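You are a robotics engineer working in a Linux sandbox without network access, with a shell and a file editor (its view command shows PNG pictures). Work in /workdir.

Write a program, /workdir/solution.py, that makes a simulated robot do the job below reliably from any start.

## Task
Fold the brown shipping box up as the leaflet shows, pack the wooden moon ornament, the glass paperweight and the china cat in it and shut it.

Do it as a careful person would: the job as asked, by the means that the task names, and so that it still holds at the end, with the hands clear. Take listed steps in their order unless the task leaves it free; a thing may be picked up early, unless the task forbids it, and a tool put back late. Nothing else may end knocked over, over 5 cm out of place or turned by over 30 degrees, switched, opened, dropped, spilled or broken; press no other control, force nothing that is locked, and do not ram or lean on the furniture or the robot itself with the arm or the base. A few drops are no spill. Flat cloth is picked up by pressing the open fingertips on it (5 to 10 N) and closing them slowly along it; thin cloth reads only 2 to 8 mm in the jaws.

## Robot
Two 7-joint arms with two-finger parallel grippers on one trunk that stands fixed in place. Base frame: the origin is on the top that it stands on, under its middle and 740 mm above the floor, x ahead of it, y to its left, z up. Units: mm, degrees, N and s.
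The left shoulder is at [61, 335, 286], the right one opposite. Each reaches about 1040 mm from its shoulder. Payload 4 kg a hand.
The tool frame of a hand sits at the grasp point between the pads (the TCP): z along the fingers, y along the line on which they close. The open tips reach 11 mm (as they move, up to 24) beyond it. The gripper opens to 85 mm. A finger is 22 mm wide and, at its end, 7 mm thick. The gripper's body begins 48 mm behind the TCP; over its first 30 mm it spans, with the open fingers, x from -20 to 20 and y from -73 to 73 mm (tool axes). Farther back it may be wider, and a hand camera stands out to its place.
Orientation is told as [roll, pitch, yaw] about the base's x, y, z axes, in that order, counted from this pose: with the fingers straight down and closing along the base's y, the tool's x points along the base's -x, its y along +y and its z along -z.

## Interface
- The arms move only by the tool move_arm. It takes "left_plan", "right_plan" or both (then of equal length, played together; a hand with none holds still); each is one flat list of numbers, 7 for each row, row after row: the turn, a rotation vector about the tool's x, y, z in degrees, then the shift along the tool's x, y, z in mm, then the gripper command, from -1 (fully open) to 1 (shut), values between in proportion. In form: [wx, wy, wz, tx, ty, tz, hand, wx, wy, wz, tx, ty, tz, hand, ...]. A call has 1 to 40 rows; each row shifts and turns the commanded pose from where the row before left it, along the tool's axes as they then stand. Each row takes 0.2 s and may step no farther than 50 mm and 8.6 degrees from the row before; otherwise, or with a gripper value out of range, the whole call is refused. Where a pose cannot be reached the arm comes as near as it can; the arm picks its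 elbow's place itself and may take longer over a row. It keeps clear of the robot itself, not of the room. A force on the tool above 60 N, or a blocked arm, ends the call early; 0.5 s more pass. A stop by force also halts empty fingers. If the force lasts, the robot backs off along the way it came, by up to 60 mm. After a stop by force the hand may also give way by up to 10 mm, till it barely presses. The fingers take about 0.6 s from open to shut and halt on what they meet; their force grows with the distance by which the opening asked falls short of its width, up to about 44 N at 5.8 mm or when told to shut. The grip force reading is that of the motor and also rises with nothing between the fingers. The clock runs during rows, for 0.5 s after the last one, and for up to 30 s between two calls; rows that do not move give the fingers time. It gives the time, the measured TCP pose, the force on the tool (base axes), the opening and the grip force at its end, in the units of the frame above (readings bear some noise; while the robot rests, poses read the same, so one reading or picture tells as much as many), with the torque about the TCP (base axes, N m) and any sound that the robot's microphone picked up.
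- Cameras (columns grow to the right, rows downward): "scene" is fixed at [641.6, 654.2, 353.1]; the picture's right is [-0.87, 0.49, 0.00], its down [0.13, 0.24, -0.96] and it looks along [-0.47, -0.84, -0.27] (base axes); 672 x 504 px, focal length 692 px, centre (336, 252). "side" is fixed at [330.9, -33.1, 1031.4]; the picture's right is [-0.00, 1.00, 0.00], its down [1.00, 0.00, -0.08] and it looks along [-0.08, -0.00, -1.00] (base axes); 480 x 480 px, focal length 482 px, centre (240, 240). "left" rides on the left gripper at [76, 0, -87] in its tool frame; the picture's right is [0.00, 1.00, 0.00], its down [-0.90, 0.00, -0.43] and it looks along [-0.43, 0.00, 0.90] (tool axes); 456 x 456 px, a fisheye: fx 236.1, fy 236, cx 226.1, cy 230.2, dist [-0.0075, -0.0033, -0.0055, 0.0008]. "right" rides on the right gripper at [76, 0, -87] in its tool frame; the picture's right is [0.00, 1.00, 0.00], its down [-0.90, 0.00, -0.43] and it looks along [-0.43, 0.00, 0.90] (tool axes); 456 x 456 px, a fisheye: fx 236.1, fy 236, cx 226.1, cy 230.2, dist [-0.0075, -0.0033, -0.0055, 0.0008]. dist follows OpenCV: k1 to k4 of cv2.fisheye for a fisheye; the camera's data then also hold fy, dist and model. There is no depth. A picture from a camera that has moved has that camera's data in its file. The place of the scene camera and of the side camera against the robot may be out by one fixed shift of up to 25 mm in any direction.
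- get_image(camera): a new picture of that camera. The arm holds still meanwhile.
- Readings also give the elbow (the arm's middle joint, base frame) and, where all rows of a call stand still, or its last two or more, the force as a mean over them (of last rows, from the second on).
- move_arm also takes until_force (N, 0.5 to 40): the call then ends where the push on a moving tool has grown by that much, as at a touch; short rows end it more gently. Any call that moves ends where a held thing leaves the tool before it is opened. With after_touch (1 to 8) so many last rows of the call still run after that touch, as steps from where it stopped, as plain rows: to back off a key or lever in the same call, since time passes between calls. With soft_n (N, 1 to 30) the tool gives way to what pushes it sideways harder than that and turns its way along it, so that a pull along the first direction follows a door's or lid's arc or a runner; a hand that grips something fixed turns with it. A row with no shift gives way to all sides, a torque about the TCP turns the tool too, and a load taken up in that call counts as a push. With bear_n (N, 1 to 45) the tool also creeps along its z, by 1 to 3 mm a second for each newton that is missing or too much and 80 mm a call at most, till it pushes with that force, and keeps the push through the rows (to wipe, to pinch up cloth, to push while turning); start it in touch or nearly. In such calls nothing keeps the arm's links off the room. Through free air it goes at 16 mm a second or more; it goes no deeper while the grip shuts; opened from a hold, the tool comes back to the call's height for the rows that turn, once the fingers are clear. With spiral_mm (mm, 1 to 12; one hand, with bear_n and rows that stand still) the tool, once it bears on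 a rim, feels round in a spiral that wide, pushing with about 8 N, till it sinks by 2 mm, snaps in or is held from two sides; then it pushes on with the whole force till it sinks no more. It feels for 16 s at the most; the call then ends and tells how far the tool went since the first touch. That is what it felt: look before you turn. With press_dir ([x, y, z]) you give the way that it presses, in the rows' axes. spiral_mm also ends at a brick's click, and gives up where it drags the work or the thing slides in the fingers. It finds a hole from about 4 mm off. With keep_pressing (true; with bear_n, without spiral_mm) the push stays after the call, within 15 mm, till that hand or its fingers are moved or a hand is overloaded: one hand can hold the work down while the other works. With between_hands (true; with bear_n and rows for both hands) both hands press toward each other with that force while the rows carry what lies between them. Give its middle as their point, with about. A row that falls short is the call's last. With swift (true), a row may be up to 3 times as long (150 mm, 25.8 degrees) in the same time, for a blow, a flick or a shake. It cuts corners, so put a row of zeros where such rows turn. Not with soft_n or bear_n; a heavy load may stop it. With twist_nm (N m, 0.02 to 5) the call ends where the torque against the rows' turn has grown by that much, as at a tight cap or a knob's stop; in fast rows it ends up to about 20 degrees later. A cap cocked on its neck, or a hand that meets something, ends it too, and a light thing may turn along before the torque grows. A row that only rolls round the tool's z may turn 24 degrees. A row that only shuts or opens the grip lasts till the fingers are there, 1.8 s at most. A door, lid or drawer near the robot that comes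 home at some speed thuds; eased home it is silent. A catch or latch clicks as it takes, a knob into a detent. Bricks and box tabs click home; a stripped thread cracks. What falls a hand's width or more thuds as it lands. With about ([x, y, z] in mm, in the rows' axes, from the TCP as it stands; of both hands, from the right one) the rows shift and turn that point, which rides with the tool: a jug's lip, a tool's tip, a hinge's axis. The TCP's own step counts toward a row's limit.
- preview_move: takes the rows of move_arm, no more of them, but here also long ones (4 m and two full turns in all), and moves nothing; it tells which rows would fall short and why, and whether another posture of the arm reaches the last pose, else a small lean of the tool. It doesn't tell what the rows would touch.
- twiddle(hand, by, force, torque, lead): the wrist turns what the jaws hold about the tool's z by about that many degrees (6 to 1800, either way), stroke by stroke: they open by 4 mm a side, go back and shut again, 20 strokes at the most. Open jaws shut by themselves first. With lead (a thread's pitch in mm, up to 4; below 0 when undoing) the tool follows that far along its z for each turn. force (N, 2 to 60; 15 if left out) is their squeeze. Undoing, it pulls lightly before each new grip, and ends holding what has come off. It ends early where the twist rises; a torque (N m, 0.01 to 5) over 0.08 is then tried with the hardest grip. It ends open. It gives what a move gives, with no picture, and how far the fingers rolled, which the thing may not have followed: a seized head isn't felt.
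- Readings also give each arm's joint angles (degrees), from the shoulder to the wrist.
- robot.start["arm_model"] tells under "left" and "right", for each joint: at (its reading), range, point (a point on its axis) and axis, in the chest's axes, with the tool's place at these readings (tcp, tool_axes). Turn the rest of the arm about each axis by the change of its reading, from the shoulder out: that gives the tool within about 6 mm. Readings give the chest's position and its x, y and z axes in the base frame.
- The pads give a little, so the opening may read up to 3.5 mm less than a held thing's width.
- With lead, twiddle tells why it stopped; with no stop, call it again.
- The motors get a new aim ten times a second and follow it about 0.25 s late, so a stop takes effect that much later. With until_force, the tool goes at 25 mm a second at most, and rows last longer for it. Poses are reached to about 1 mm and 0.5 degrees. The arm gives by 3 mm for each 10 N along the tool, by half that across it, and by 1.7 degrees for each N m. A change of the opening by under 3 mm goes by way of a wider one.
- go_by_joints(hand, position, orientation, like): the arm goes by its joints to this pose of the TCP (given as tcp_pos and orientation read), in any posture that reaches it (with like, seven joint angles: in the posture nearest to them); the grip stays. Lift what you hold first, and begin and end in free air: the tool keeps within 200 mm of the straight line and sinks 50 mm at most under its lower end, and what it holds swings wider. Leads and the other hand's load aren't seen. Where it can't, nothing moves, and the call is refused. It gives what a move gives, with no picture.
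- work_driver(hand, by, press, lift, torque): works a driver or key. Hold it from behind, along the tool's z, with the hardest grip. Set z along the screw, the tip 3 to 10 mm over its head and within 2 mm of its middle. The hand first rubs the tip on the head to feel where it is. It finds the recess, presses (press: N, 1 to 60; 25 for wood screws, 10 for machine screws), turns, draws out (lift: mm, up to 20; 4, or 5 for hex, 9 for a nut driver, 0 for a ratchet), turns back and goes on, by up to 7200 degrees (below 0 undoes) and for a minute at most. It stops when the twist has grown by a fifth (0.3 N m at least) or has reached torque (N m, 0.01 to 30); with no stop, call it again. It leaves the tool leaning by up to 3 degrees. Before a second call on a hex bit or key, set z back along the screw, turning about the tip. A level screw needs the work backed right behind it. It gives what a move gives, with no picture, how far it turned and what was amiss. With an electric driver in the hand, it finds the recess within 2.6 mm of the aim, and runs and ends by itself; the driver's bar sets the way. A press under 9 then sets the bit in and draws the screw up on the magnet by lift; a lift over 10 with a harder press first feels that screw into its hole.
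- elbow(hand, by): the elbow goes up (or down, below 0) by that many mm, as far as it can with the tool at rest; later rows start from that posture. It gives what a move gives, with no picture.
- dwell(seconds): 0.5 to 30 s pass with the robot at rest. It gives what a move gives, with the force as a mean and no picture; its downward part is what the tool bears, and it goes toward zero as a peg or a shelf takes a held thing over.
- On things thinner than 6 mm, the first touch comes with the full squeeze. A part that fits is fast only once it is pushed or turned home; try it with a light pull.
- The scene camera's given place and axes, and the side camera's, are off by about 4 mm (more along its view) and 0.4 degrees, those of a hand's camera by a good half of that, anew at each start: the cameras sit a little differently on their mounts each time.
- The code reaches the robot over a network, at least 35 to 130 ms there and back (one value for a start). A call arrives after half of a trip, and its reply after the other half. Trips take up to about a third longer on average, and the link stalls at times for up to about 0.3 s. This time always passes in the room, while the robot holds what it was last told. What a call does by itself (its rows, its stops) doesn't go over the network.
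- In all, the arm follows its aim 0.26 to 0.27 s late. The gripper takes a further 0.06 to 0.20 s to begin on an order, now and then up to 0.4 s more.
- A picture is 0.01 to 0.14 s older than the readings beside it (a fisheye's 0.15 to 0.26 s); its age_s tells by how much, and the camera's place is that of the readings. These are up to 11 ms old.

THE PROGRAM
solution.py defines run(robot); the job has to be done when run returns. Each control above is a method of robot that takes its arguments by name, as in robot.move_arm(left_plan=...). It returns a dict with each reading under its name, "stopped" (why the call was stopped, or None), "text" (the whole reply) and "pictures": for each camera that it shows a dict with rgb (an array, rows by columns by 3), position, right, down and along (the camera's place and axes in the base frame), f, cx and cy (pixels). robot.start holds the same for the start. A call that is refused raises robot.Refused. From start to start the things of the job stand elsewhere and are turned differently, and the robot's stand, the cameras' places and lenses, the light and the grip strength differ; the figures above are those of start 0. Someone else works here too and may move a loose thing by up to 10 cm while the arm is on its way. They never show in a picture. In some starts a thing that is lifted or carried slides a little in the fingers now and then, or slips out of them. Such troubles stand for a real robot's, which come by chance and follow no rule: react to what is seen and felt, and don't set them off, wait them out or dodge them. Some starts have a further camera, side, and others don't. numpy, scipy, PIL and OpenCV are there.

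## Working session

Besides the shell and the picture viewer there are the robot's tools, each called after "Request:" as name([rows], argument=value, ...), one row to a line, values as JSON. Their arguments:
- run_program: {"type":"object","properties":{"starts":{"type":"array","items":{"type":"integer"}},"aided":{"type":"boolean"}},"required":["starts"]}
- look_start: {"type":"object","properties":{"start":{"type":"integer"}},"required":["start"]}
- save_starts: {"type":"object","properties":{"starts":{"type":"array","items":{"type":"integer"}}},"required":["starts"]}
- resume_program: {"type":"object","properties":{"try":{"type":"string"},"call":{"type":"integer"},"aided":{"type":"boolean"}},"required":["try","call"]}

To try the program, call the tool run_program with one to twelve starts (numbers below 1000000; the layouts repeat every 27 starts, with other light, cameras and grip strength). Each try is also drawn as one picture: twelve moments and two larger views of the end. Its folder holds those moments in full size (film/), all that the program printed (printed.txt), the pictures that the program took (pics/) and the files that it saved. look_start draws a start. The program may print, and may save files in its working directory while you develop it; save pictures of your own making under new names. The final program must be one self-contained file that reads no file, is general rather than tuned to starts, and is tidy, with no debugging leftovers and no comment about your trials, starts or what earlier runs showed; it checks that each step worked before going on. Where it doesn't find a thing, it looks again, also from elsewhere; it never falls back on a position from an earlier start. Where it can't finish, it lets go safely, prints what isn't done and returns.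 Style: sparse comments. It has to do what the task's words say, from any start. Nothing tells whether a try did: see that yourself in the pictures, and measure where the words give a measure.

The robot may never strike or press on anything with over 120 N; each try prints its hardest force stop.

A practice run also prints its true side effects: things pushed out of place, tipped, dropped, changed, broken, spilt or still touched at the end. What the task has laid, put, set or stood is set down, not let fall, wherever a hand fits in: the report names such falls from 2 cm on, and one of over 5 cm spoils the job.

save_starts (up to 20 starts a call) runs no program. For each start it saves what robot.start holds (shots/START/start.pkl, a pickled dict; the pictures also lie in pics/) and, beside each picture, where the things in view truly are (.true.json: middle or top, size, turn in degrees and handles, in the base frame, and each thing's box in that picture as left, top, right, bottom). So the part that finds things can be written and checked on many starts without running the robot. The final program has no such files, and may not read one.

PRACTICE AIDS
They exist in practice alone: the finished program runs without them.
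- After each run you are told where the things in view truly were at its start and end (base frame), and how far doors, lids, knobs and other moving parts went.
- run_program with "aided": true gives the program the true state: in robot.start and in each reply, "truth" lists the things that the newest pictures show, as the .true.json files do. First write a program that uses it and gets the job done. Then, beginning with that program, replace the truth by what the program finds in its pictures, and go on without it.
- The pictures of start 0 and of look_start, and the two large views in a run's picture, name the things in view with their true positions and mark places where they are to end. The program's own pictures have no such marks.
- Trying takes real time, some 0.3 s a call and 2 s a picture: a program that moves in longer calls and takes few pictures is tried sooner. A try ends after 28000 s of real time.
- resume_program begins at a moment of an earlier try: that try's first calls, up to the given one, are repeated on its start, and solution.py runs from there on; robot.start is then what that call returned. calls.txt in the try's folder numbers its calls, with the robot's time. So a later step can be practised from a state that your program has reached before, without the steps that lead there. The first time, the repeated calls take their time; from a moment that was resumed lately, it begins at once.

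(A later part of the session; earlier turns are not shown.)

```bash
cd /workdir; sed -n 400,760p src/g_steps.py
```

```text
class BackUp(Step):
    """Lifts the lid by its flap, then pushes the back up from behind so that it stays raised."""
    name, result, press, gap = 'raising the back', {'back': 41}, 25, 30

    def shapes(self):
        return [self.before.folded({'back': angle}) for angle in (0, 30, 60, 90)]

    @cached_property
    def work(self):
        return self.role(styles(x={0: 0, 35: 1, -35: 1}, grip={0: 0, 180: 0}, yaw={90: 0, -90: 4}, tilt=tilts(14, 28)), ())

    @cached_property
    def help(self):
        return holding({(0, -20): 0, (-35, -20): .5, (35, -20): .5}, np.vstack([shape.raised() for shape in self.shapes()]))

    @staticmethod
    def pinch(way, angle):
        p, axes = reach_to((way.x, 261, 20), way.grip, (way.tilt, -8), end=14 * UP)
        hinge = vec(way.x, 76.5, 1.5)
        return hinge + turn(X, angle) @ (p - hinge) * (1 + angle / 1500), turn(X, .9 * angle) @ axes

    def path(self, way):
        return [self.pinch(way, 0), self.pinch(way, 36), lid_edge(way, 5, 0), lid_edge(way, 50, 8), lid_edge(way, 94, 16)]

    def motion(self, job, arm, way):
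        def stroke(*poses, **options):
            job.move(arm, *[job.box.pose(pose) for pose in poses], **options)

        angle = job.box.angles['back']
        if angle < 6:
            stroke(raised_to(self.pinch(way, 0), 55), self.pinch(way, 0), step=15, rest=0)
            job.grip(arm, 0)
            if not 1 < arm.gap < 7:
                job.grip(arm, self.gap)
                raise Trouble('the fingers missed the flap')
            stroke(*[self.pinch(way, t) for t in range(4, 37, 4)])
            job.dwell(3)
            stroke(*[self.pinch(way, t) for t in range(32, 15, -4)])
            job.grip(arm, self.gap)
            job.move(arm, shifted(arm.aim, -55 * arm.aim[1][:, 2]), rest=0)
            angle = 7
        start = shifted(lid_edge(way, angle, 0), 16 * Y)
        arm.opening = 0
        job.travel({arm: job.box.pose(raised_to(start, 110 + 2 * angle))})
        stroke(start, *[lid_edge(way, t, max(0, t - 40) / 3.4) for t in (7, 12, 17, 23, 30, 40, 50, 60, 70, 80, 88, 94) if t >= angle], step=30)
        job.dwell(5)
        stroke(*[lid_edge(way, t, max(0, t - 40) / 4) for t in (80, 70, 60, 50, 40, 32)], shifted(lid_edge(way, 32, 0), vec(0, 20, 70)))

    def done(self, job):
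        return job.measure('back', range(0, 71, 5)) > 28


class Carry(Step):
    """Takes an ornament and sets it down elsewhere. The hand keeps its lean, so the ornament stays upright."""
    gap, LEANS = 70, tilts(12, 24, 34, 44)

    @staticmethod
    def grasp(frame, yaw, lean, z):
        return frame.pose(reach_to((0, 0, z + 13 + abs(lean) / 7), yaw, toward(yaw, lean), end=10 * UP))

    def setting_down(self, frame, yaws, **options):
        return Role(styles(yaw=yaws, lean=self.LEANS), lambda way: [self.grasp(frame, way.yaw, way.lean, z) for z in (65, 3)],
                    gap=self.gap, **options)

    def consider(self, job):
        """Finds each arm's best grasp for each lean, with the ornament where it now stands."""
        place, turns = self.ornament.place, self.ornament.turns
        if place:
            skews = {yaw: abs(wrap(yaw * 360 / turns)) * turns / 360 * (turns > 10) for yaw in range(0, 360, 15)}
            ways = styles(yaw={yaw: min(skew / 4, 9) for yaw, skew in skews.items() if skew < 20 or turns > 90}, lean=dict.fromkeys(self.LEANS, 0))
            role = Role(ways, lambda way: [self.grasp(place, way.yaw, way.lean, z) for z in (85, 0)], gap=self.gap, with_box=False)
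            job.update_room(self.ornament)
            self.grasps = {}
            for side, arm in job.arms.items():
                rated = role.rate(side, None, job.room, arm)
                order = (rated.margins - rated.costs).argsort()
                best = {role.ways[k].lean: (role.ways[k].yaw, rated.margins[k] - role.ways[k].cost) for k in order}
                self.grasps[side] = {lean: yaw for lean, (yaw, _) in best.items()}
                self.work.limits[side] = vec(*[best[way.lean][1] for way in self.work.ways])
            job.update_room()

    def approach(self, job):
        """Brings an open hand over the ornament, as often as it turns out to stand elsewhere."""
        ornament = self.ornament
        for _ in range(4):
            expected = ornament.place or job.search(ornament)
            self.consider(job)
            plan = arrange(self, job.box, job.room, job.arms)
            job.note('carry', plan=plan, yaw=plan.margin > LEAST and self.grasps[plan.side][plan.work.lean])
            if plan.margin < LEAST:
                raise Trouble('no hand can get at it')
            arm, yaw = job.arms[plan.side], self.grasps[plan.side][plan.work.lean]
            arm.opening = 78
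            over = self.grasp(expected, yaw, plan.work.lean, 85)
            drop = self.grasp(self.goal(job), plan.work.yaw, plan.work.lean, 65)
            job.travel({job.arms[-plan.side]: job.clear_of(arm, between(over, [drop], 150, 40) + [over]), arm: over})
            place = job.sight(ornament, job.look(arm))
            if place and norm(place.origin - expected.origin) < 20:
                turned = wrap((place.yaw - expected.yaw) * 360 / ornament.turns) * ornament.turns / 360
                if abs(turned) < 16:
                    return plan, Frame(*place.origin[:2], expected.yaw + turned * (ornament.turns > 10) + yaw)
        raise Trouble('it was not where it was last seen')

    def take(self, job, arm, spot, lean):
        ornament = self.ornament
        job.move(arm, self.grasp(spot, 0, lean, 42), step=25)
        if not job.sight(ornament, job.look(arm)) or norm(ornament.place.origin - spot.origin) > 9:
            raise Trouble('it was moved')
        if job.move(arm, self.grasp(spot, 0, lean, 0), step=5, until_force=5):
            raise Trouble('a finger came down on something')
        job.grip(arm, 0)
        job.note('grasp', gap=arm.gap, force=arm.force)
        if not ornament.width - 7 < arm.gap < 62:
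            raise Trouble('the fingers missed it')
        arm.carrying = True
        job.update_room(ornament)
        job.move(arm, self.grasp(spot, 0, lean, 16), step=8)

    def attempt(self, job):
        job.outlook = None
        plan, spot = self.approach(job)
        arm, way = job.arms[plan.side], plan.work

        def setting(z):
            return self.grasp(self.goal(job), way.yaw, way.lean, z + 3)

        try:
            self.take(job, arm, spot, way.lean)
            width = arm.gap
            for _ in range(3):
                job.travel({arm: setting(62)})
                if arm.gap < width - 8:
                    raise Trouble('it slipped out of the fingers')
                if job.locate(job.look()) < 10:
                    break
            job.move(arm, setting(62), setting(22), step=15, rest=1)
            job.move(arm, setting(-8), step=3, until_force=2.5)
            job.note('set', z=arm.pose[0][2] - setting(0)[0][2], gap=arm.gap)
            self.ornament.place, arm.carrying = self.goal(job).inner(0, 0, way.yaw + self.ornament.place.yaw - spot.yaw), False
            job.grip(arm, width + 12)
            job.move(arm, setting(20), setting(100), step=20)
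        except Trouble as trouble:
            print(f'While {self.name}: {trouble}.')
            job.put_down(arm)
            job.lift(arm, HOVER)
        with suppress(Trouble):
            job.locate(job.look())
        done = bool(self.ornament.place and job.sight(self.ornament, job.views)) and self.done(job)
        job.update_room()
        return done


class SetAside(Carry):
    """Takes an ornament out of the way of the folding."""

    def __init__(self, ornament, spot):
        self.name, self.ornament, self.spot = f'setting the {ornament.name} aside', ornament, Frame(*spot, 0)
        self.work = self.setting_down(self.spot, any_yaw(45), with_box=False)

    def goal(self, job):
        return self.spot

    def done(self, job):
        return norm(self.ornament.place.origin - self.spot.origin) < 40


class Pack(Carry):
    def __init__(self, ornament):
        self.name, self.ornament = f'packing the {ornament.name}', ornament

    @cached_property
    def work(self):
        slot = self.ornament.slot
        return self.setting_down(Frame(*slot, 0), any_yaw(180 if abs(slot[0]) > 20 else 90), card=self.before.raised())

    def goal(self, job):
        """The spot nearest to its own that the packed ornaments leave free."""
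        others = [job.box.local(other.place.origin)[:2] for other in job.ornaments if other.packed]
        slots = vec(*product(range(-60, 61, 4), range(-22, 39, 6)))
        room = np.min([np.full(len(slots), 62), *(norm(slots - other) for other in others)], 0)
        return job.box.inner(*slots[(room - norm(slots - self.ornament.slot) / 20).argmax()], 0)

    def done(self, job):
        x, y = job.box.local(self.ornament.place.origin)[:2]
        self.ornament.packed = abs(x) < 70 and -40 < y < 52
        return self.ornament.packed


class Preclose(Step):
    """Bends the lid over the box, up to where its wings would meet the sides, so that its crease takes a set."""
    name, result, press, hold_height, hover = 'creasing the lid', {'back': 49, 'lid': 28}, 20, 48, 170

    def shapes(self):
        return [self.before, self.before.folded({'back': 80}), self.before.folded({'back': 90, 'lid': 50})]

    @cached_property
    def work(self):
        return self.role(styles(x={0: 0, 30: 1, -30: 1}, yaw={90: 0, -90: 4}, tilt=tilts(14, 28)), ())

    @cached_property
    def help(self):
        ways = styles(x={0: 0, 45: .5, -45: .5}, yaw={-90: 0}, tilt=tilts(15, 28), lean={-4: 2, -12: 0, -22: 1})
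        return Role(ways, lambda way: [raised_to(self.hold_pose(way), HOVER), self.hold_pose(way)])

    def hold_pose(self, way):
        return reach_to((way.x, -74, 48), way.yaw, (way.tilt, way.lean), (0, 11))

    @staticmethod
    def on_lid(way, slope):
        return reach_to((way.x, 78 - 120 * cosd(slope) + 1.5 * sind(slope), 46.5 + 120 * sind(slope) + 1.5 * cosd(slope)),
                        way.yaw, (way.tilt, 15), (0, -11))

    def path(self, way):
        return [shifted(lid_edge(way, 30, 0), 14 * Y), lid_edge(way, 70, 12), self.on_lid(way, 80), self.on_lid(way, 40)]

    def motion(self, job, arm, way):
        def stroke(*poses):
            job.move(arm, *[job.box.pose(pose) for pose in poses])

        stroke(self.path(way)[0], *[lid_edge(way, t, t / 6) for t in (40, 50, 60, 70, 80)],
               *[self.on_lid(way, slope) for slope in (95, 85, 75, 65, 55, 48, 43, 39)])
        job.dwell(6)
        stroke(*[self.on_lid(way, slope) for slope in (45, 55, 65, 75, 85, 95, 105)], lid_edge(way, 60, 10),
               shifted(lid_edge(way, 60, 10), vec(0, 20, 60)))

    def done(self, job):
        job.measure('lid', range(0, 51, 6))
        return job.box.angles['back'] + job.box.angles['lid'] > 58


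class TuckWings(Step):
    """Both hands squeeze the wings in and carry the lid down till the wings are inside the walls."""
    name, result, hover = 'tucking the wings in', {'back': 76, 'lid': 76, 'wing+': 88, 'wing-': 88}, 190

    def shapes(self):
        return [self.before, self.before.folded({'back': 75, 'lid': 45}), self.after]

    def hand(self, across):
        return self.role(styles(across={across: 0}, yaw={0: 0, 180: 0}, tilt=tilts(16, 30)), ())

    work = cached_property(lambda self: self.hand(1))
    help = cached_property(lambda self: self.hand(-1))

    @staticmethod
    def pose(way, back, lid, half, depth, tilt, lean):
        slope, k = back + lid, way.across
        y, z = vec(76.5, 1.5) + toward(back, 45) + toward(slope, 92) + toward(slope + 90, depth)
        p, axes = reach_to((0, 0, 0), way.yaw, (lean * k, 0), (-11 * k, 0))
        pitch = turn(X, -np.clip(tilt + way.tilt, -36, 36))
        return vec(k * half, y, z) + pitch @ p, pitch @ axes

    def path(self, way):
        return [self.pose(way, 49, 28, 138, 0, -23, 3), self.pose(way, 49, 28, 95, 17, -23, 14),
                self.pose(way, 80, 45, 95, 17, -5, 14), self.pose(way, 90, 74, 95, 17, 0, 14), self.pose(way, 90, 74, 115, 17, 0, 14)]

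    def courses(self, plan):
        return [[raised_to(self.path(way)[0], self.hover), *self.path(way)] for way in (plan.work, plan.help)]

    def perform(self, job, plan):
        ways = {job.arms[plan.side]: plan.work, job.arms[-plan.side]: plan.help}
        back, lid = job.box.angles['back'], job.box.angles['lid']
        wing, tilt = min(job.box.angles['wing+'], job.box.angles['wing-'], 50) - 5, max(-30, min(0, 54 - back - lid))

        def stroke(*points, step=45):
            job.play({arm: between(arm.aim, [job.box.pose(self.pose(way, *point)) for point in points], step) for arm, way in ways.items()})
            job.note('tuck', at=points[-1], forces=[job.box.axes.T @ arm.force for arm in ways])

        def depth(angle):
            return 15 - 37.4 * (1 - sind(angle))

        stroke((back, lid, 108 + 37.4 * cosd(wing), depth(wing), tilt, 3), step=20)
        stroke(*[(back, lid, 96 + 37.4 * cosd(t) - 3.5 * k, depth(t), tilt, 3)
                 for k, t in zip(np.linspace(0, 1, 9), np.linspace(wing, 90, 9))])
        half = 92.5
        stroke((back, lid, half, 17, tilt, 14))
        for _ in range(2):
            half = 95.3 - np.mean([way.across * arm.lag @ job.box.axes[:, 0] for arm, way in ways.items()])
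            stroke((back, lid, half, 17, tilt, 14))
        if min(way.across * arm.force @ job.box.axes[:, 0] for arm, way in ways.items()) < 2:
            stroke((back, lid, 135, 10, tilt, 8))
            raise Trouble('the fingers missed the wings')
        stroke(*[(back + (90 - back) * k, lid + (48 - lid) * k, half, 17, tilt * (1 - k), 14) for k in np.linspace(0, 1, 15)[1:]])
        for angle in (54, 60, 66, 74):
            stroke((90, angle - 3, half, 17, 0, 14), (90, angle, half, 17, 0, 14))
            if sum(arm.force[2] for arm in ways) > 14:
                break
        stroke(*[(90, angle, out, 17, 0, 14) for out in (96, 102, 115)])

    def done(self, job):
        return job.choose([self.after.angles, self.before.angles]) == 0


class Shut(Step):
    """Presses the lid home with one finger, while the other holds the flap back till it is inside the front."""
    name, result, hover, gap = 'shutting the lid', {'back': 90, 'lid': 91}, 150, 45

    @cached_property
    def work(self):
        return self.role(styles(x={0: 0, 25: 1, -25: 1}, yaw={0: 0, 180: 0}, tilt=tilts(12, 24)), ())

    def pose(self, way, y, z):
        """By the front finger's pad."""
        return reach_to((way.x, y + self.gap / 2, z + abs(way.tilt) / 5), way.yaw, (way.tilt, 0), end=21.5 * UP)

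    def path(self, way):
        return [self.pose(way, -76, 120), self.pose(way, -55, 45)]

    def motion(self, job, arm, way):
        def stroke(*points):
            for point in points:
                job.move(arm, job.box.pose(self.pose(way, *point)), step=8)
                job.note('shut', at=point, force=job.box.axes.T @ arm.force)
                if norm(arm.force) > 14:
                    return False
            return True

        self.home = False
        job.move(arm, job.box.pose(self.pose(way, -76, 110)), step=20, rest=0)
        if not stroke((-76, 82), (-56, 78), (-53, 70), (-53, 61)):
            raise Trouble('the flap would not go in')
        stroke((-60, 85), (-45, 85), (-45, 60), (-45, 52), (-45, 47), (-45, 43))
        self.home = job.box.pose(self.pose(way, -45, 49))[0][2] > arm.pose[0][2]
        job.dwell(3)
        job.move(arm, shifted(arm.aim, 25 * UP), step=5)

    def done(self, job):
        return self.home and job.choose([self.after.angles, self.before.angles]) == 0


def all_steps(things):
    """The job's steps, in groups within which the order is free."""
    floor = {(x, y): (159 + x) / 25 + abs(y) / 40 for x in (-159, -125, -99) for y in (0, 45, -45)}
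    lid = {(-140, 0): 0, (-140, -45): 1, (-140, 35): 1, (-110, -50): 2, (-110, 35): 2}
    walls = [Crease(f'folding the {name} side up', 'side' + tag, (99 * s, 0), 45.5, {0: 0, 35: 2, -35: 2}, 156, 87, floor)
             for name, tag, s in (('right', '+', 1), ('left', '-', -1))]
    ears = [Ear(f'folding the {name} {end} ear in', f'{end} ear{tag}', s, e)
            for end, e in (('front', -1), ('back', 1)) for name, tag, s in (('right', '+', 1), ('left', '-', -1))]
    wings = [Crease(f'creasing the {name} wing', 'wing' + tag, (94.6 * s, 207), 37.4, {0: 0, 20: 1.5, -20: 1.5}, 92, 46,
                    {(u, v * s): cost for (u, v), cost in lid.items()}) for name, tag, s in (('right', '+', 1), ('left', '-', -1))]
    flap = Crease('creasing the flap', 'flap', (0, 264.6), 38.4, {0: 0, 40: 1, -40: 1}, 171, 98,
                  {(-125, 0): 0, (-125, 45): 1, (-125, -45): 1})
    groups = [walls, ears, [FrontUp()], [RollOver()], [LockFront()], wings + [flap], [BackUp()], *([Pack(thing)] for thing in things),
              [Preclose()], [TuckWings()], [Shut()]]
    shape = Box(0, 0, 0)
    for group in groups:
        before, shape = shape, shape.folded({name: angle for step in group for name, angle in step.result.items()})
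        for step in group:
            step.prepare(shape.folded({name: before.angles[name] for name in step.result}))
    return groups
```

```bash
cd /workdir; cat src/h_job.py
```

```text
class Slide(Step):
    """Slides the box through these places: by a standing wall, or else by pressing on the flat blank."""

    def __init__(self, box, places):
        self.box, self.places = box, places
        walls = {(s * (99 + 35 * cosd(box.angles['side' + tag])), y): abs(y) / 30 for s, tag in ((1, '+'), (-1, '-'))
                 for y in (0, 35, -35) if 68 < box.angles['side' + tag] < 112}
        if box.angles['inner'] > 80:
            walls |= {(x, -73): abs(x) / 40 for x in (0, 50, -50)}
        self.pinch, self.gap = bool(walls), 28 if walls else WIDE
        ways = styles(spot=walls or {(0, 0): .5, (0, 50): 0, (0, -50): 1, (0, 190): 3},
                      turn=any_yaw(180 if walls else 90), lean=tilts(15, 30, 42))
        self.work = Role(ways, self.path, gap=self.gap, with_box=False, bears=not walls)

    def poses(self, way, places):
        yaw = way.turn + 90 * (self.pinch and way.spot[1] != -73)
        z, end = (30 + abs(way.lean) / 7, TIP) if self.pinch else (3 + abs(way.lean) / 5.5, OPEN_TIP)
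        pose = reach_to((*way.spot, z), yaw, toward(yaw, way.lean), end=end)
        return [Frame(*place).pose(pose) for place in places]

    def path(self, way):
        poses = self.poses(way, [*self.places[:-1:2], self.places[-1]])
        return [raised_to(poses[0], HOVER), *poses, raised_to(poses[-1], HOVER)]

    def motion(self, job, arm, way):
        start, *path = self.poses(way, [job.box.place, *self.places[1:]])
        if self.pinch:
            job.move(arm, raised_to(start, 62), step=25, rest=1)
            if job.move(arm, start, step=5, until_force=5):
                raise Trouble('a finger came down on the wall')
            job.grip(arm, 0)
            if arm.gap > 1:
                job.move(arm, *path, step=15, spin=5.1)
                job.box = job.box.moved(self.places[-1])
            job.grip(arm, self.gap)
        else:
            job.touch(arm, start)
            job.press(arm, 7)
            job.press(arm, 7, between(arm.aim, [shifted(arm.aim, pose[0] - start[0]) for pose in path], 15))
            job.box = job.box.moved((*self.places[-1, :2], job.box.yaw))


# The job

class Job(Hands):
    """Keeps track of the room, the box and the ornaments, and sees the steps through."""

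    def __init__(self, robot):
        super().__init__(robot)
        self.room, self.ornaments, self.views = Room(), ornaments(), []
        self.box = self.former = self.outlook = None

    def note(self, *a, **k):
        pass

    def travel(self, goals):
        """Takes the hands to these poses by free ways, parking them first if they are in each other's way."""
        legs = [(arm, pose) for arm, pose in goals.items() if norm(pose[0] - arm.aim[0]) + norm(twist(pose[1], arm.aim[1])) > 2]
        if not legs:
            return
        idle = [arm for arm in self.arms.values() if not arm.pressing and not arm.carrying]
        asides = [[(arm, spot)] for arm in idle for spot in parking(arm.side)]
        asides += [[(arm, parking(arm.side)[k]) for arm in arms] for k in (1, 0, 2) for arms in (idle, idle[::-1])]
        orders = [legs, legs[::-1]][:len(legs)] + [aside + sorted(goals.items(), key=lambda leg: leg[0] is aside[0][0]) for aside in asides if aside]
        for order in orders:
            paths = self.routes(order, len(goals) == 2)
            if paths and self.follow(paths):
                for arm in goals:
                    self.raise_elbow(arm)
                return
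        raise Trouble('there is no free way for the hands')

    def routes(self, legs, paired):
        """The paths for these moves, one after another. Hands that are meant to work together may end up close."""
        poses, spheres = {arm: arm.aim for arm in self.arms.values()}, {arm: arm.spheres() for arm in self.arms.values()}
        card, paths = self.box.raised() if self.box else (), []
        for k, (arm, pose) in enumerate(legs, 1):
            gap, other = arm.gap if arm.carrying else max(arm.opening, arm.gap), spheres[self.arms[-arm.side]]
            margin, *there = self.room.margin(arm.side, *pose, gap)
            if margin < LEAST - 6 or arms_apart(*there, *other) < (LEAST - 6 if paired and k == len(legs) else 12):
                return None
            paths.append((arm, route(arm.side, poses[arm], pose, gap, self.room, card, other, arm.carrying)))
            if not paths[-1][1]:
                return None
            poses[arm], spheres[arm] = pose, there
        return paths

    def follow(self, paths):
        """Plays the paths, two of them at once where the arms stay well apart. Returns whether they could be followed."""
        if len(paths) == 2 and paths[0][0] is not paths[1][0]:
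            count = max(len(path) for _, path in paths)
            spheres = [arm_at(arm.side, *stacked(path + path[-1:] * (count - len(path))), max(arm.gap, arm.opening))[:2] for arm, path in paths]
            if arms_apart(*spheres[0], *spheres[1]).min() > 18 and self.reaches(dict(paths)):
                self.play(dict(paths))
                return True
        for k, (arm, path) in enumerate(paths):
            if not self.reaches({arm: path}):
                for each in self.arms.values():
                    self.raise_elbow(each)
                if not self.reaches({arm: path}):
                    return False
            self.play({arm: between(arm.aim, path)}, rest=2 * (k == len(paths) - 1))
        return True

    def clear_of(self, arm, poses):
        """A parking place for the other hand that leaves this arm free at these poses."""
        rated = PARKED[-arm.side].rate(-arm.side, None, self.room, self.arms[-arm.side])
        gaps = arms_apart(rated.centres, rated.radii, *arm_at(arm.side, *stacked(poses), WIDE)[:2]).min(1)
        return parking(-arm.side)[(np.minimum(rated.margins, gaps - 20) - rated.costs).argmax()]

    def hold(self, arm, pose, force):
        """Presses the box down and sees where that has left it."""
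        if abs(self.touch(arm, self.box.pose(pose), above=12) - 1) > 8:
            raise Trouble('the holding hand met something unexpected')
        self.press(arm, force)
        if self.locate(self.look()) > 25:
            raise Trouble('the box has shifted')

    def put_down(self, arm):
        """Lowers whatever a hand still holds till it stands, and opens."""
        if arm.carrying and arm.gap > 25:
            self.move(arm, shifted(arm.aim, (2 - tip_of(arm.aim)[2]) * UP), step=5, until_force=3)
        arm.carrying = False
        self.grip(arm, max(60, min(arm.gap + 14, WIDE)))

    def views_from(self, arm, pose):
        if self.room.margin(arm.side, *pose, arm.gap)[0] > 25:
            try:
                self.travel({arm: pose})
            except Trouble:
                return
            yield self.look(arm)

    def survey(self):
        """Finds the blank and the ornaments, learns the cameras' mounts from the blank and maps the room."""
        for arm in self.arms.values():
            arm.opening = 0
        self.play({arm: between(arm.aim, [raised_to(arm.aim, 330)]) for arm in self.arms.values()})
        views, match = [], 0
        for k, (x, y, yaw) in enumerate(((370, 200, 0), (330, 150, -90), (300, 110, -170), (430, 150, -130), (380, 290, -130))):
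            if k < 3 or match < .55:
                self.travel({arm: reach_to((x, y * side, 330), yaw * side) for side, arm in self.arms.items()})
                views += self.look()
            if k >= 2 and match < .55:
                learn_colours(views[2:])
                match, self.box = find_box(views, Box(0, 0, 0))
        if match < .4:
            raise Trouble('the flat box is nowhere in sight')
        learn_colours(views, self.box)
        self.box = fit_box(views, self.box, {}, calibrate=True)[0]
        self.take_stock(views)
        side = 1 if cosd(self.box.yaw) > 0 else -1
        for x, y, yaw in ((370, 420, -90), (130, 660, 0)):
            views += next(self.views_from(self.arms[side], reach_to((x, y * side, 330), yaw * side)), [])
        self.box = fit_box(views, self.box, {}, calibrate=True, reaches=(5, 4))[0]
        self.take_stock(views)

    def take_stock(self, views):
        for ornament in self.ornaments:
            match, place = find_ornament(views, ornament, self.box, self.off_the_card)
            ornament.place = fit_ornament(views, ornament, place)[1] if match > .25 else None
        self.room.map(views, self.box, [ornament.place.origin for ornament in self.ornaments if ornament.place])

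    def off_the_card(self, points):
        return np.abs((self.box.local(points)[..., :2] - (0, 65)) / (130, 230)).max(-1) > 1

    def update_room(self, but=None):
        self.room.set_loose([ornament.place.origin for ornament in self.ornaments
                             if ornament.place and not ornament.packed and ornament is not but])

    def sight(self, ornament, views):
        """Updates an ornament's place from views that should show it; it may have been moved or dropped."""
        last = ornament.place
        share, ornament.place = fit_ornament(views, ornament, last)
        if share < .55:
            match, place = find_ornament(views, ornament, self.box, lambda points: norm(points - last.origin) < 170)
            share, ornament.place = fit_ornament(views, ornament, place) if match > .2 else (0, None)
        self.note('sight', name=ornament.name, share=share, place=ornament.place)
        if share < .4:
            ornament.place = None
        return ornament.place

    def search(self, ornament):
        side = 1 if cosd(self.box.yaw) > 0 else -1
        arm = self.arms[side]
        for x, y, yaw in ((330, 150, -90), (300, 110, -170), (370, 420, -90), (130, 660, 0), (370, 420, 170)):
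            for views in self.views_from(arm, reach_to((x, y * side, 330), yaw * side)):
                match, place = find_ornament(views, ornament, self.box)
                if match > .4:
                    ornament.place = fit_ornament(views, ornament, place)[1]
                    return ornament.place
        raise Trouble(f'the {ornament.name} is nowhere in sight')

    def locate(self, views, far=False):
        """Fits the box to new views. Returns how far it is from where it was thought to be."""
        before, self.former, self.views = self.box, self.box.place, views
        loose = {name: 5 for name, angle in before.angles.items() if abs(angle) > 3}
        box, share = fit_box(views, before, loose)
        if share < .5 or far:
            other, better = fit_box(views, find_box(views, before, before.yaw + np.arange(-36, 37, 3))[1], loose)
            box, share = (other, better) if better > share + .05 else (box, share)
        self.note('locate', box=box, share=share)
        if share < .25:
            raise Trouble('the box is not where it was')
        self.box = box
        return norm((box.place - before.place) * (1, 1, 2))

    def choose(self, options):
        """Which of these sets of crease angles the last views agree with best. The box takes it on.

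        A fit of the wrong shape pulls the place off, so the place before the last fit is tried too.
        """
        boxes = [self.box.folded(angles).moved(place) for angles in options for place in (self.box.place, self.former)]
        scores = [sum(view.agreement(box) for view in self.views)
                  - sum(abs(angle - self.box.angles[name]) for name, angle in box.angles.items()) for box in boxes]
        self.note('choose', scores=np.array(scores) - max(scores))
        self.box = boxes[np.argmax(scores)]
        self.locate(self.views)
        return np.argmax(scores) // 2

    def measure(self, panel, angles):
        self.choose([{panel: angle} for angle in (self.box.angles[panel], *angles)])
        return self.box.angles[panel]

    def begin(self, plan, work, help, opening):
        """Brings the hands to where their courses start. Returns whether the arms can follow these."""
        worker, helper = self.arms[plan.side], self.arms[-plan.side]
        courses = {helper: help or [parking(-plan.side)[plan.help.spot]], worker: work}
        worker.opening, helper.opening = opening, 0
        self.travel({arm: course[0] for arm, course in courses.items()})
        if self.locate(self.look()) > 15:
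            raise Trouble('the box was moved')
        return self.reaches({arm: between(arm.aim, course) for arm, course in courses.items()})

    def lift_hands(self, first):
        """Lifts one hand after the other, slanting away from the other arm if that is in the way."""
        for side, slant in product((first, -first), (0, 45)):
            arm = self.arms[side]
            if arm.pressing or tip_of(arm.aim)[2] < HOVER - 15:
                away = unit((arm.aim[0] - self.arms[-side].aim[0]) * (1, 1, 0))
                with suppress(Trouble):
                    self.lift(arm, HOVER, slant * away)

    def slide_toward(self, place):
        """Slides the box as far toward a place as one hand can take it in one go."""
        way = Slides(self.box, self.room).way_to(place)
        counts = () if way is None else sorted({max(2, round(len(way) * share)) for share in (1, .8, .6, .4, .2, 0)}, reverse=True)
        legs = [Slide(self.box, way[:count]) for count in counts]
        for wanted in (8, LEAST):
            for slide in legs:
                plan = arrange(slide, self.box, self.room, self.arms)
                if plan.margin > wanted and self.begin(plan, slide.path(plan.work), [], slide.gap):
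                    self.note('slide', place=place, stop=slide.places[-1], plan=plan)
                    slide.motion(self, self.arms[plan.side], plan.work)
                    self.lift(self.arms[plan.side], HOVER + 50)
                    self.locate(self.look(), far=True)
                    return True
        return False

    def spare_spot(self, ornament):
        """A free spot within easy reach, as far from the middle of the table as it needs to be."""
        spots = vec(*product(range(int(self.room.rear) + 70, int(self.room.front) - 70, 30), range(-720, 721, 30), [8]))
        self.update_room(ornament)
        free = np.minimum(self.room.distance(spots), cKDTree(self.box.cloud()).query(spots)[0])
        reach = np.max([self.room.margin(side, *stacked([reach_to(spot, yaw) for spot in spots]), WIDE)[0]
                        for side in self.arms for yaw in (-90, 0, 90, 180)], 0)
        self.update_room()
        value = np.minimum(norm(spots - (200, 0, 0)), 520) - norm(spots - ornament.place.origin) / 5
        return spots[(value + 10 * (np.minimum(free, 65) + np.minimum(reach, AMPLE))).argmax(), :2]

    def take_measure(self, groups, limit):
        """Where the box can slide, and the least room that the steps will lack if the best is made of that."""
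        if not self.outlook:
            for step in sum(groups, []):
                step.consider(self)
            self.outlook = Outlook(self.room)
        slides = Slides(self.box, self.room)
        cells = np.bincount(cell_of(slides.places[slides.lengths < np.inf]), minlength=len(PLACES)) > 0
        return slides, self.outlook.lack(groups, cells, limit)

    def clear_the_way(self, groups):
        """Sets the ornaments aside if they stand where the folding needs the room."""
        near = [thing for thing in self.ornaments if thing.place and norm(thing.place.origin - 200 * X) < 440]
        if near and self.take_measure(groups, 2)[1] >= 2:
            for thing in sorted(near, key=lambda thing: -norm(thing.place.origin)):
                self.persist(lambda: SetAside(thing, self.spare_spot(thing)).attempt(self), f'setting the {thing.name} aside', 3)

    def make_room(self, groups):
        """Picks the next step, sliding the box to a better place first if it needs one."""
        def here():
            return min((self.outlook.lack_from(groups, step, self.box.place, limit), -self.outlook.prospect(step, self.box.place), k)
                       for k, step in enumerate(groups[0]))

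        slides, least = self.take_measure(groups, 4 * Outlook.HOPELESS)
        limit = least + 40
        options = self.outlook.targets(groups, slides, limit)[:4] if here()[0] > least + 5 else []
        self.note('options', step=groups[0][0].name, least=least, now=here()[0], best=options[:1])
        for place, lack in options:
            count = 0
            while here()[0] > lack + 2.5 and count < 7 and self.slide_toward(place):
                count += 1
                if norm(offset(self.box.place, place) * slides.free * (1, 1, 2)) < 6:
                    break
            if count:
                break
        return groups[0][here()[2]]

    def persist(self, attempt, name, tries):
        """Repeats an attempt till it has worked, looking again after any trouble."""
        for _ in range(tries):
            try:
                if attempt():
                    return True
            except Trouble as trouble:
                print(f'Before {name}: {trouble}.')
                self.recover()
        return False

    def advance(self, groups):
        """One go at one of the next steps, which is taken off the list if it has worked."""
        step = self.make_room(groups)
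        if not step.attempt(self):
            return False
        groups[0].remove(step)
        if not groups[0]:
            groups.pop(0)
        return True

    def work_through(self, groups):
        self.clear_the_way(groups)
        while groups:
            if not self.persist(lambda: self.advance(groups), groups[0][0].name, 5):
                raise Trouble('repeated tries failed')

    def withdraw(self):
        for arm in self.arms.values():
            if arm.carrying or arm.gap > arm.opening + 1:
                self.put_down(arm)
        self.lift_hands(1 if self.arms[-1].pressing else -1)
        self.travel({arm: reach_to((330, 170 * side, 330), -100 * side) for side, arm in self.arms.items()})

    def recover(self):
        try:
            self.withdraw()
            self.locate(self.look(), far=True)
        except Trouble as trouble:
            print(f'While looking again: {trouble}.')


def run(robot):
    job, groups = Job(robot), None
    try:
        job.survey()
        groups = all_steps(job.ornaments)
        job.work_through(groups)
        print('The box is folded, packed and shut.')
    except Trouble as trouble:
        left = ', '.join(step.name for group in groups for step in group) if groups else 'the whole job'
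        print(f'Stopped, as {trouble}. Not done: {left}.')
    try:
        job.withdraw()
    except Trouble as trouble:
        print(f'The hands could not be drawn back, as {trouble}.')
```

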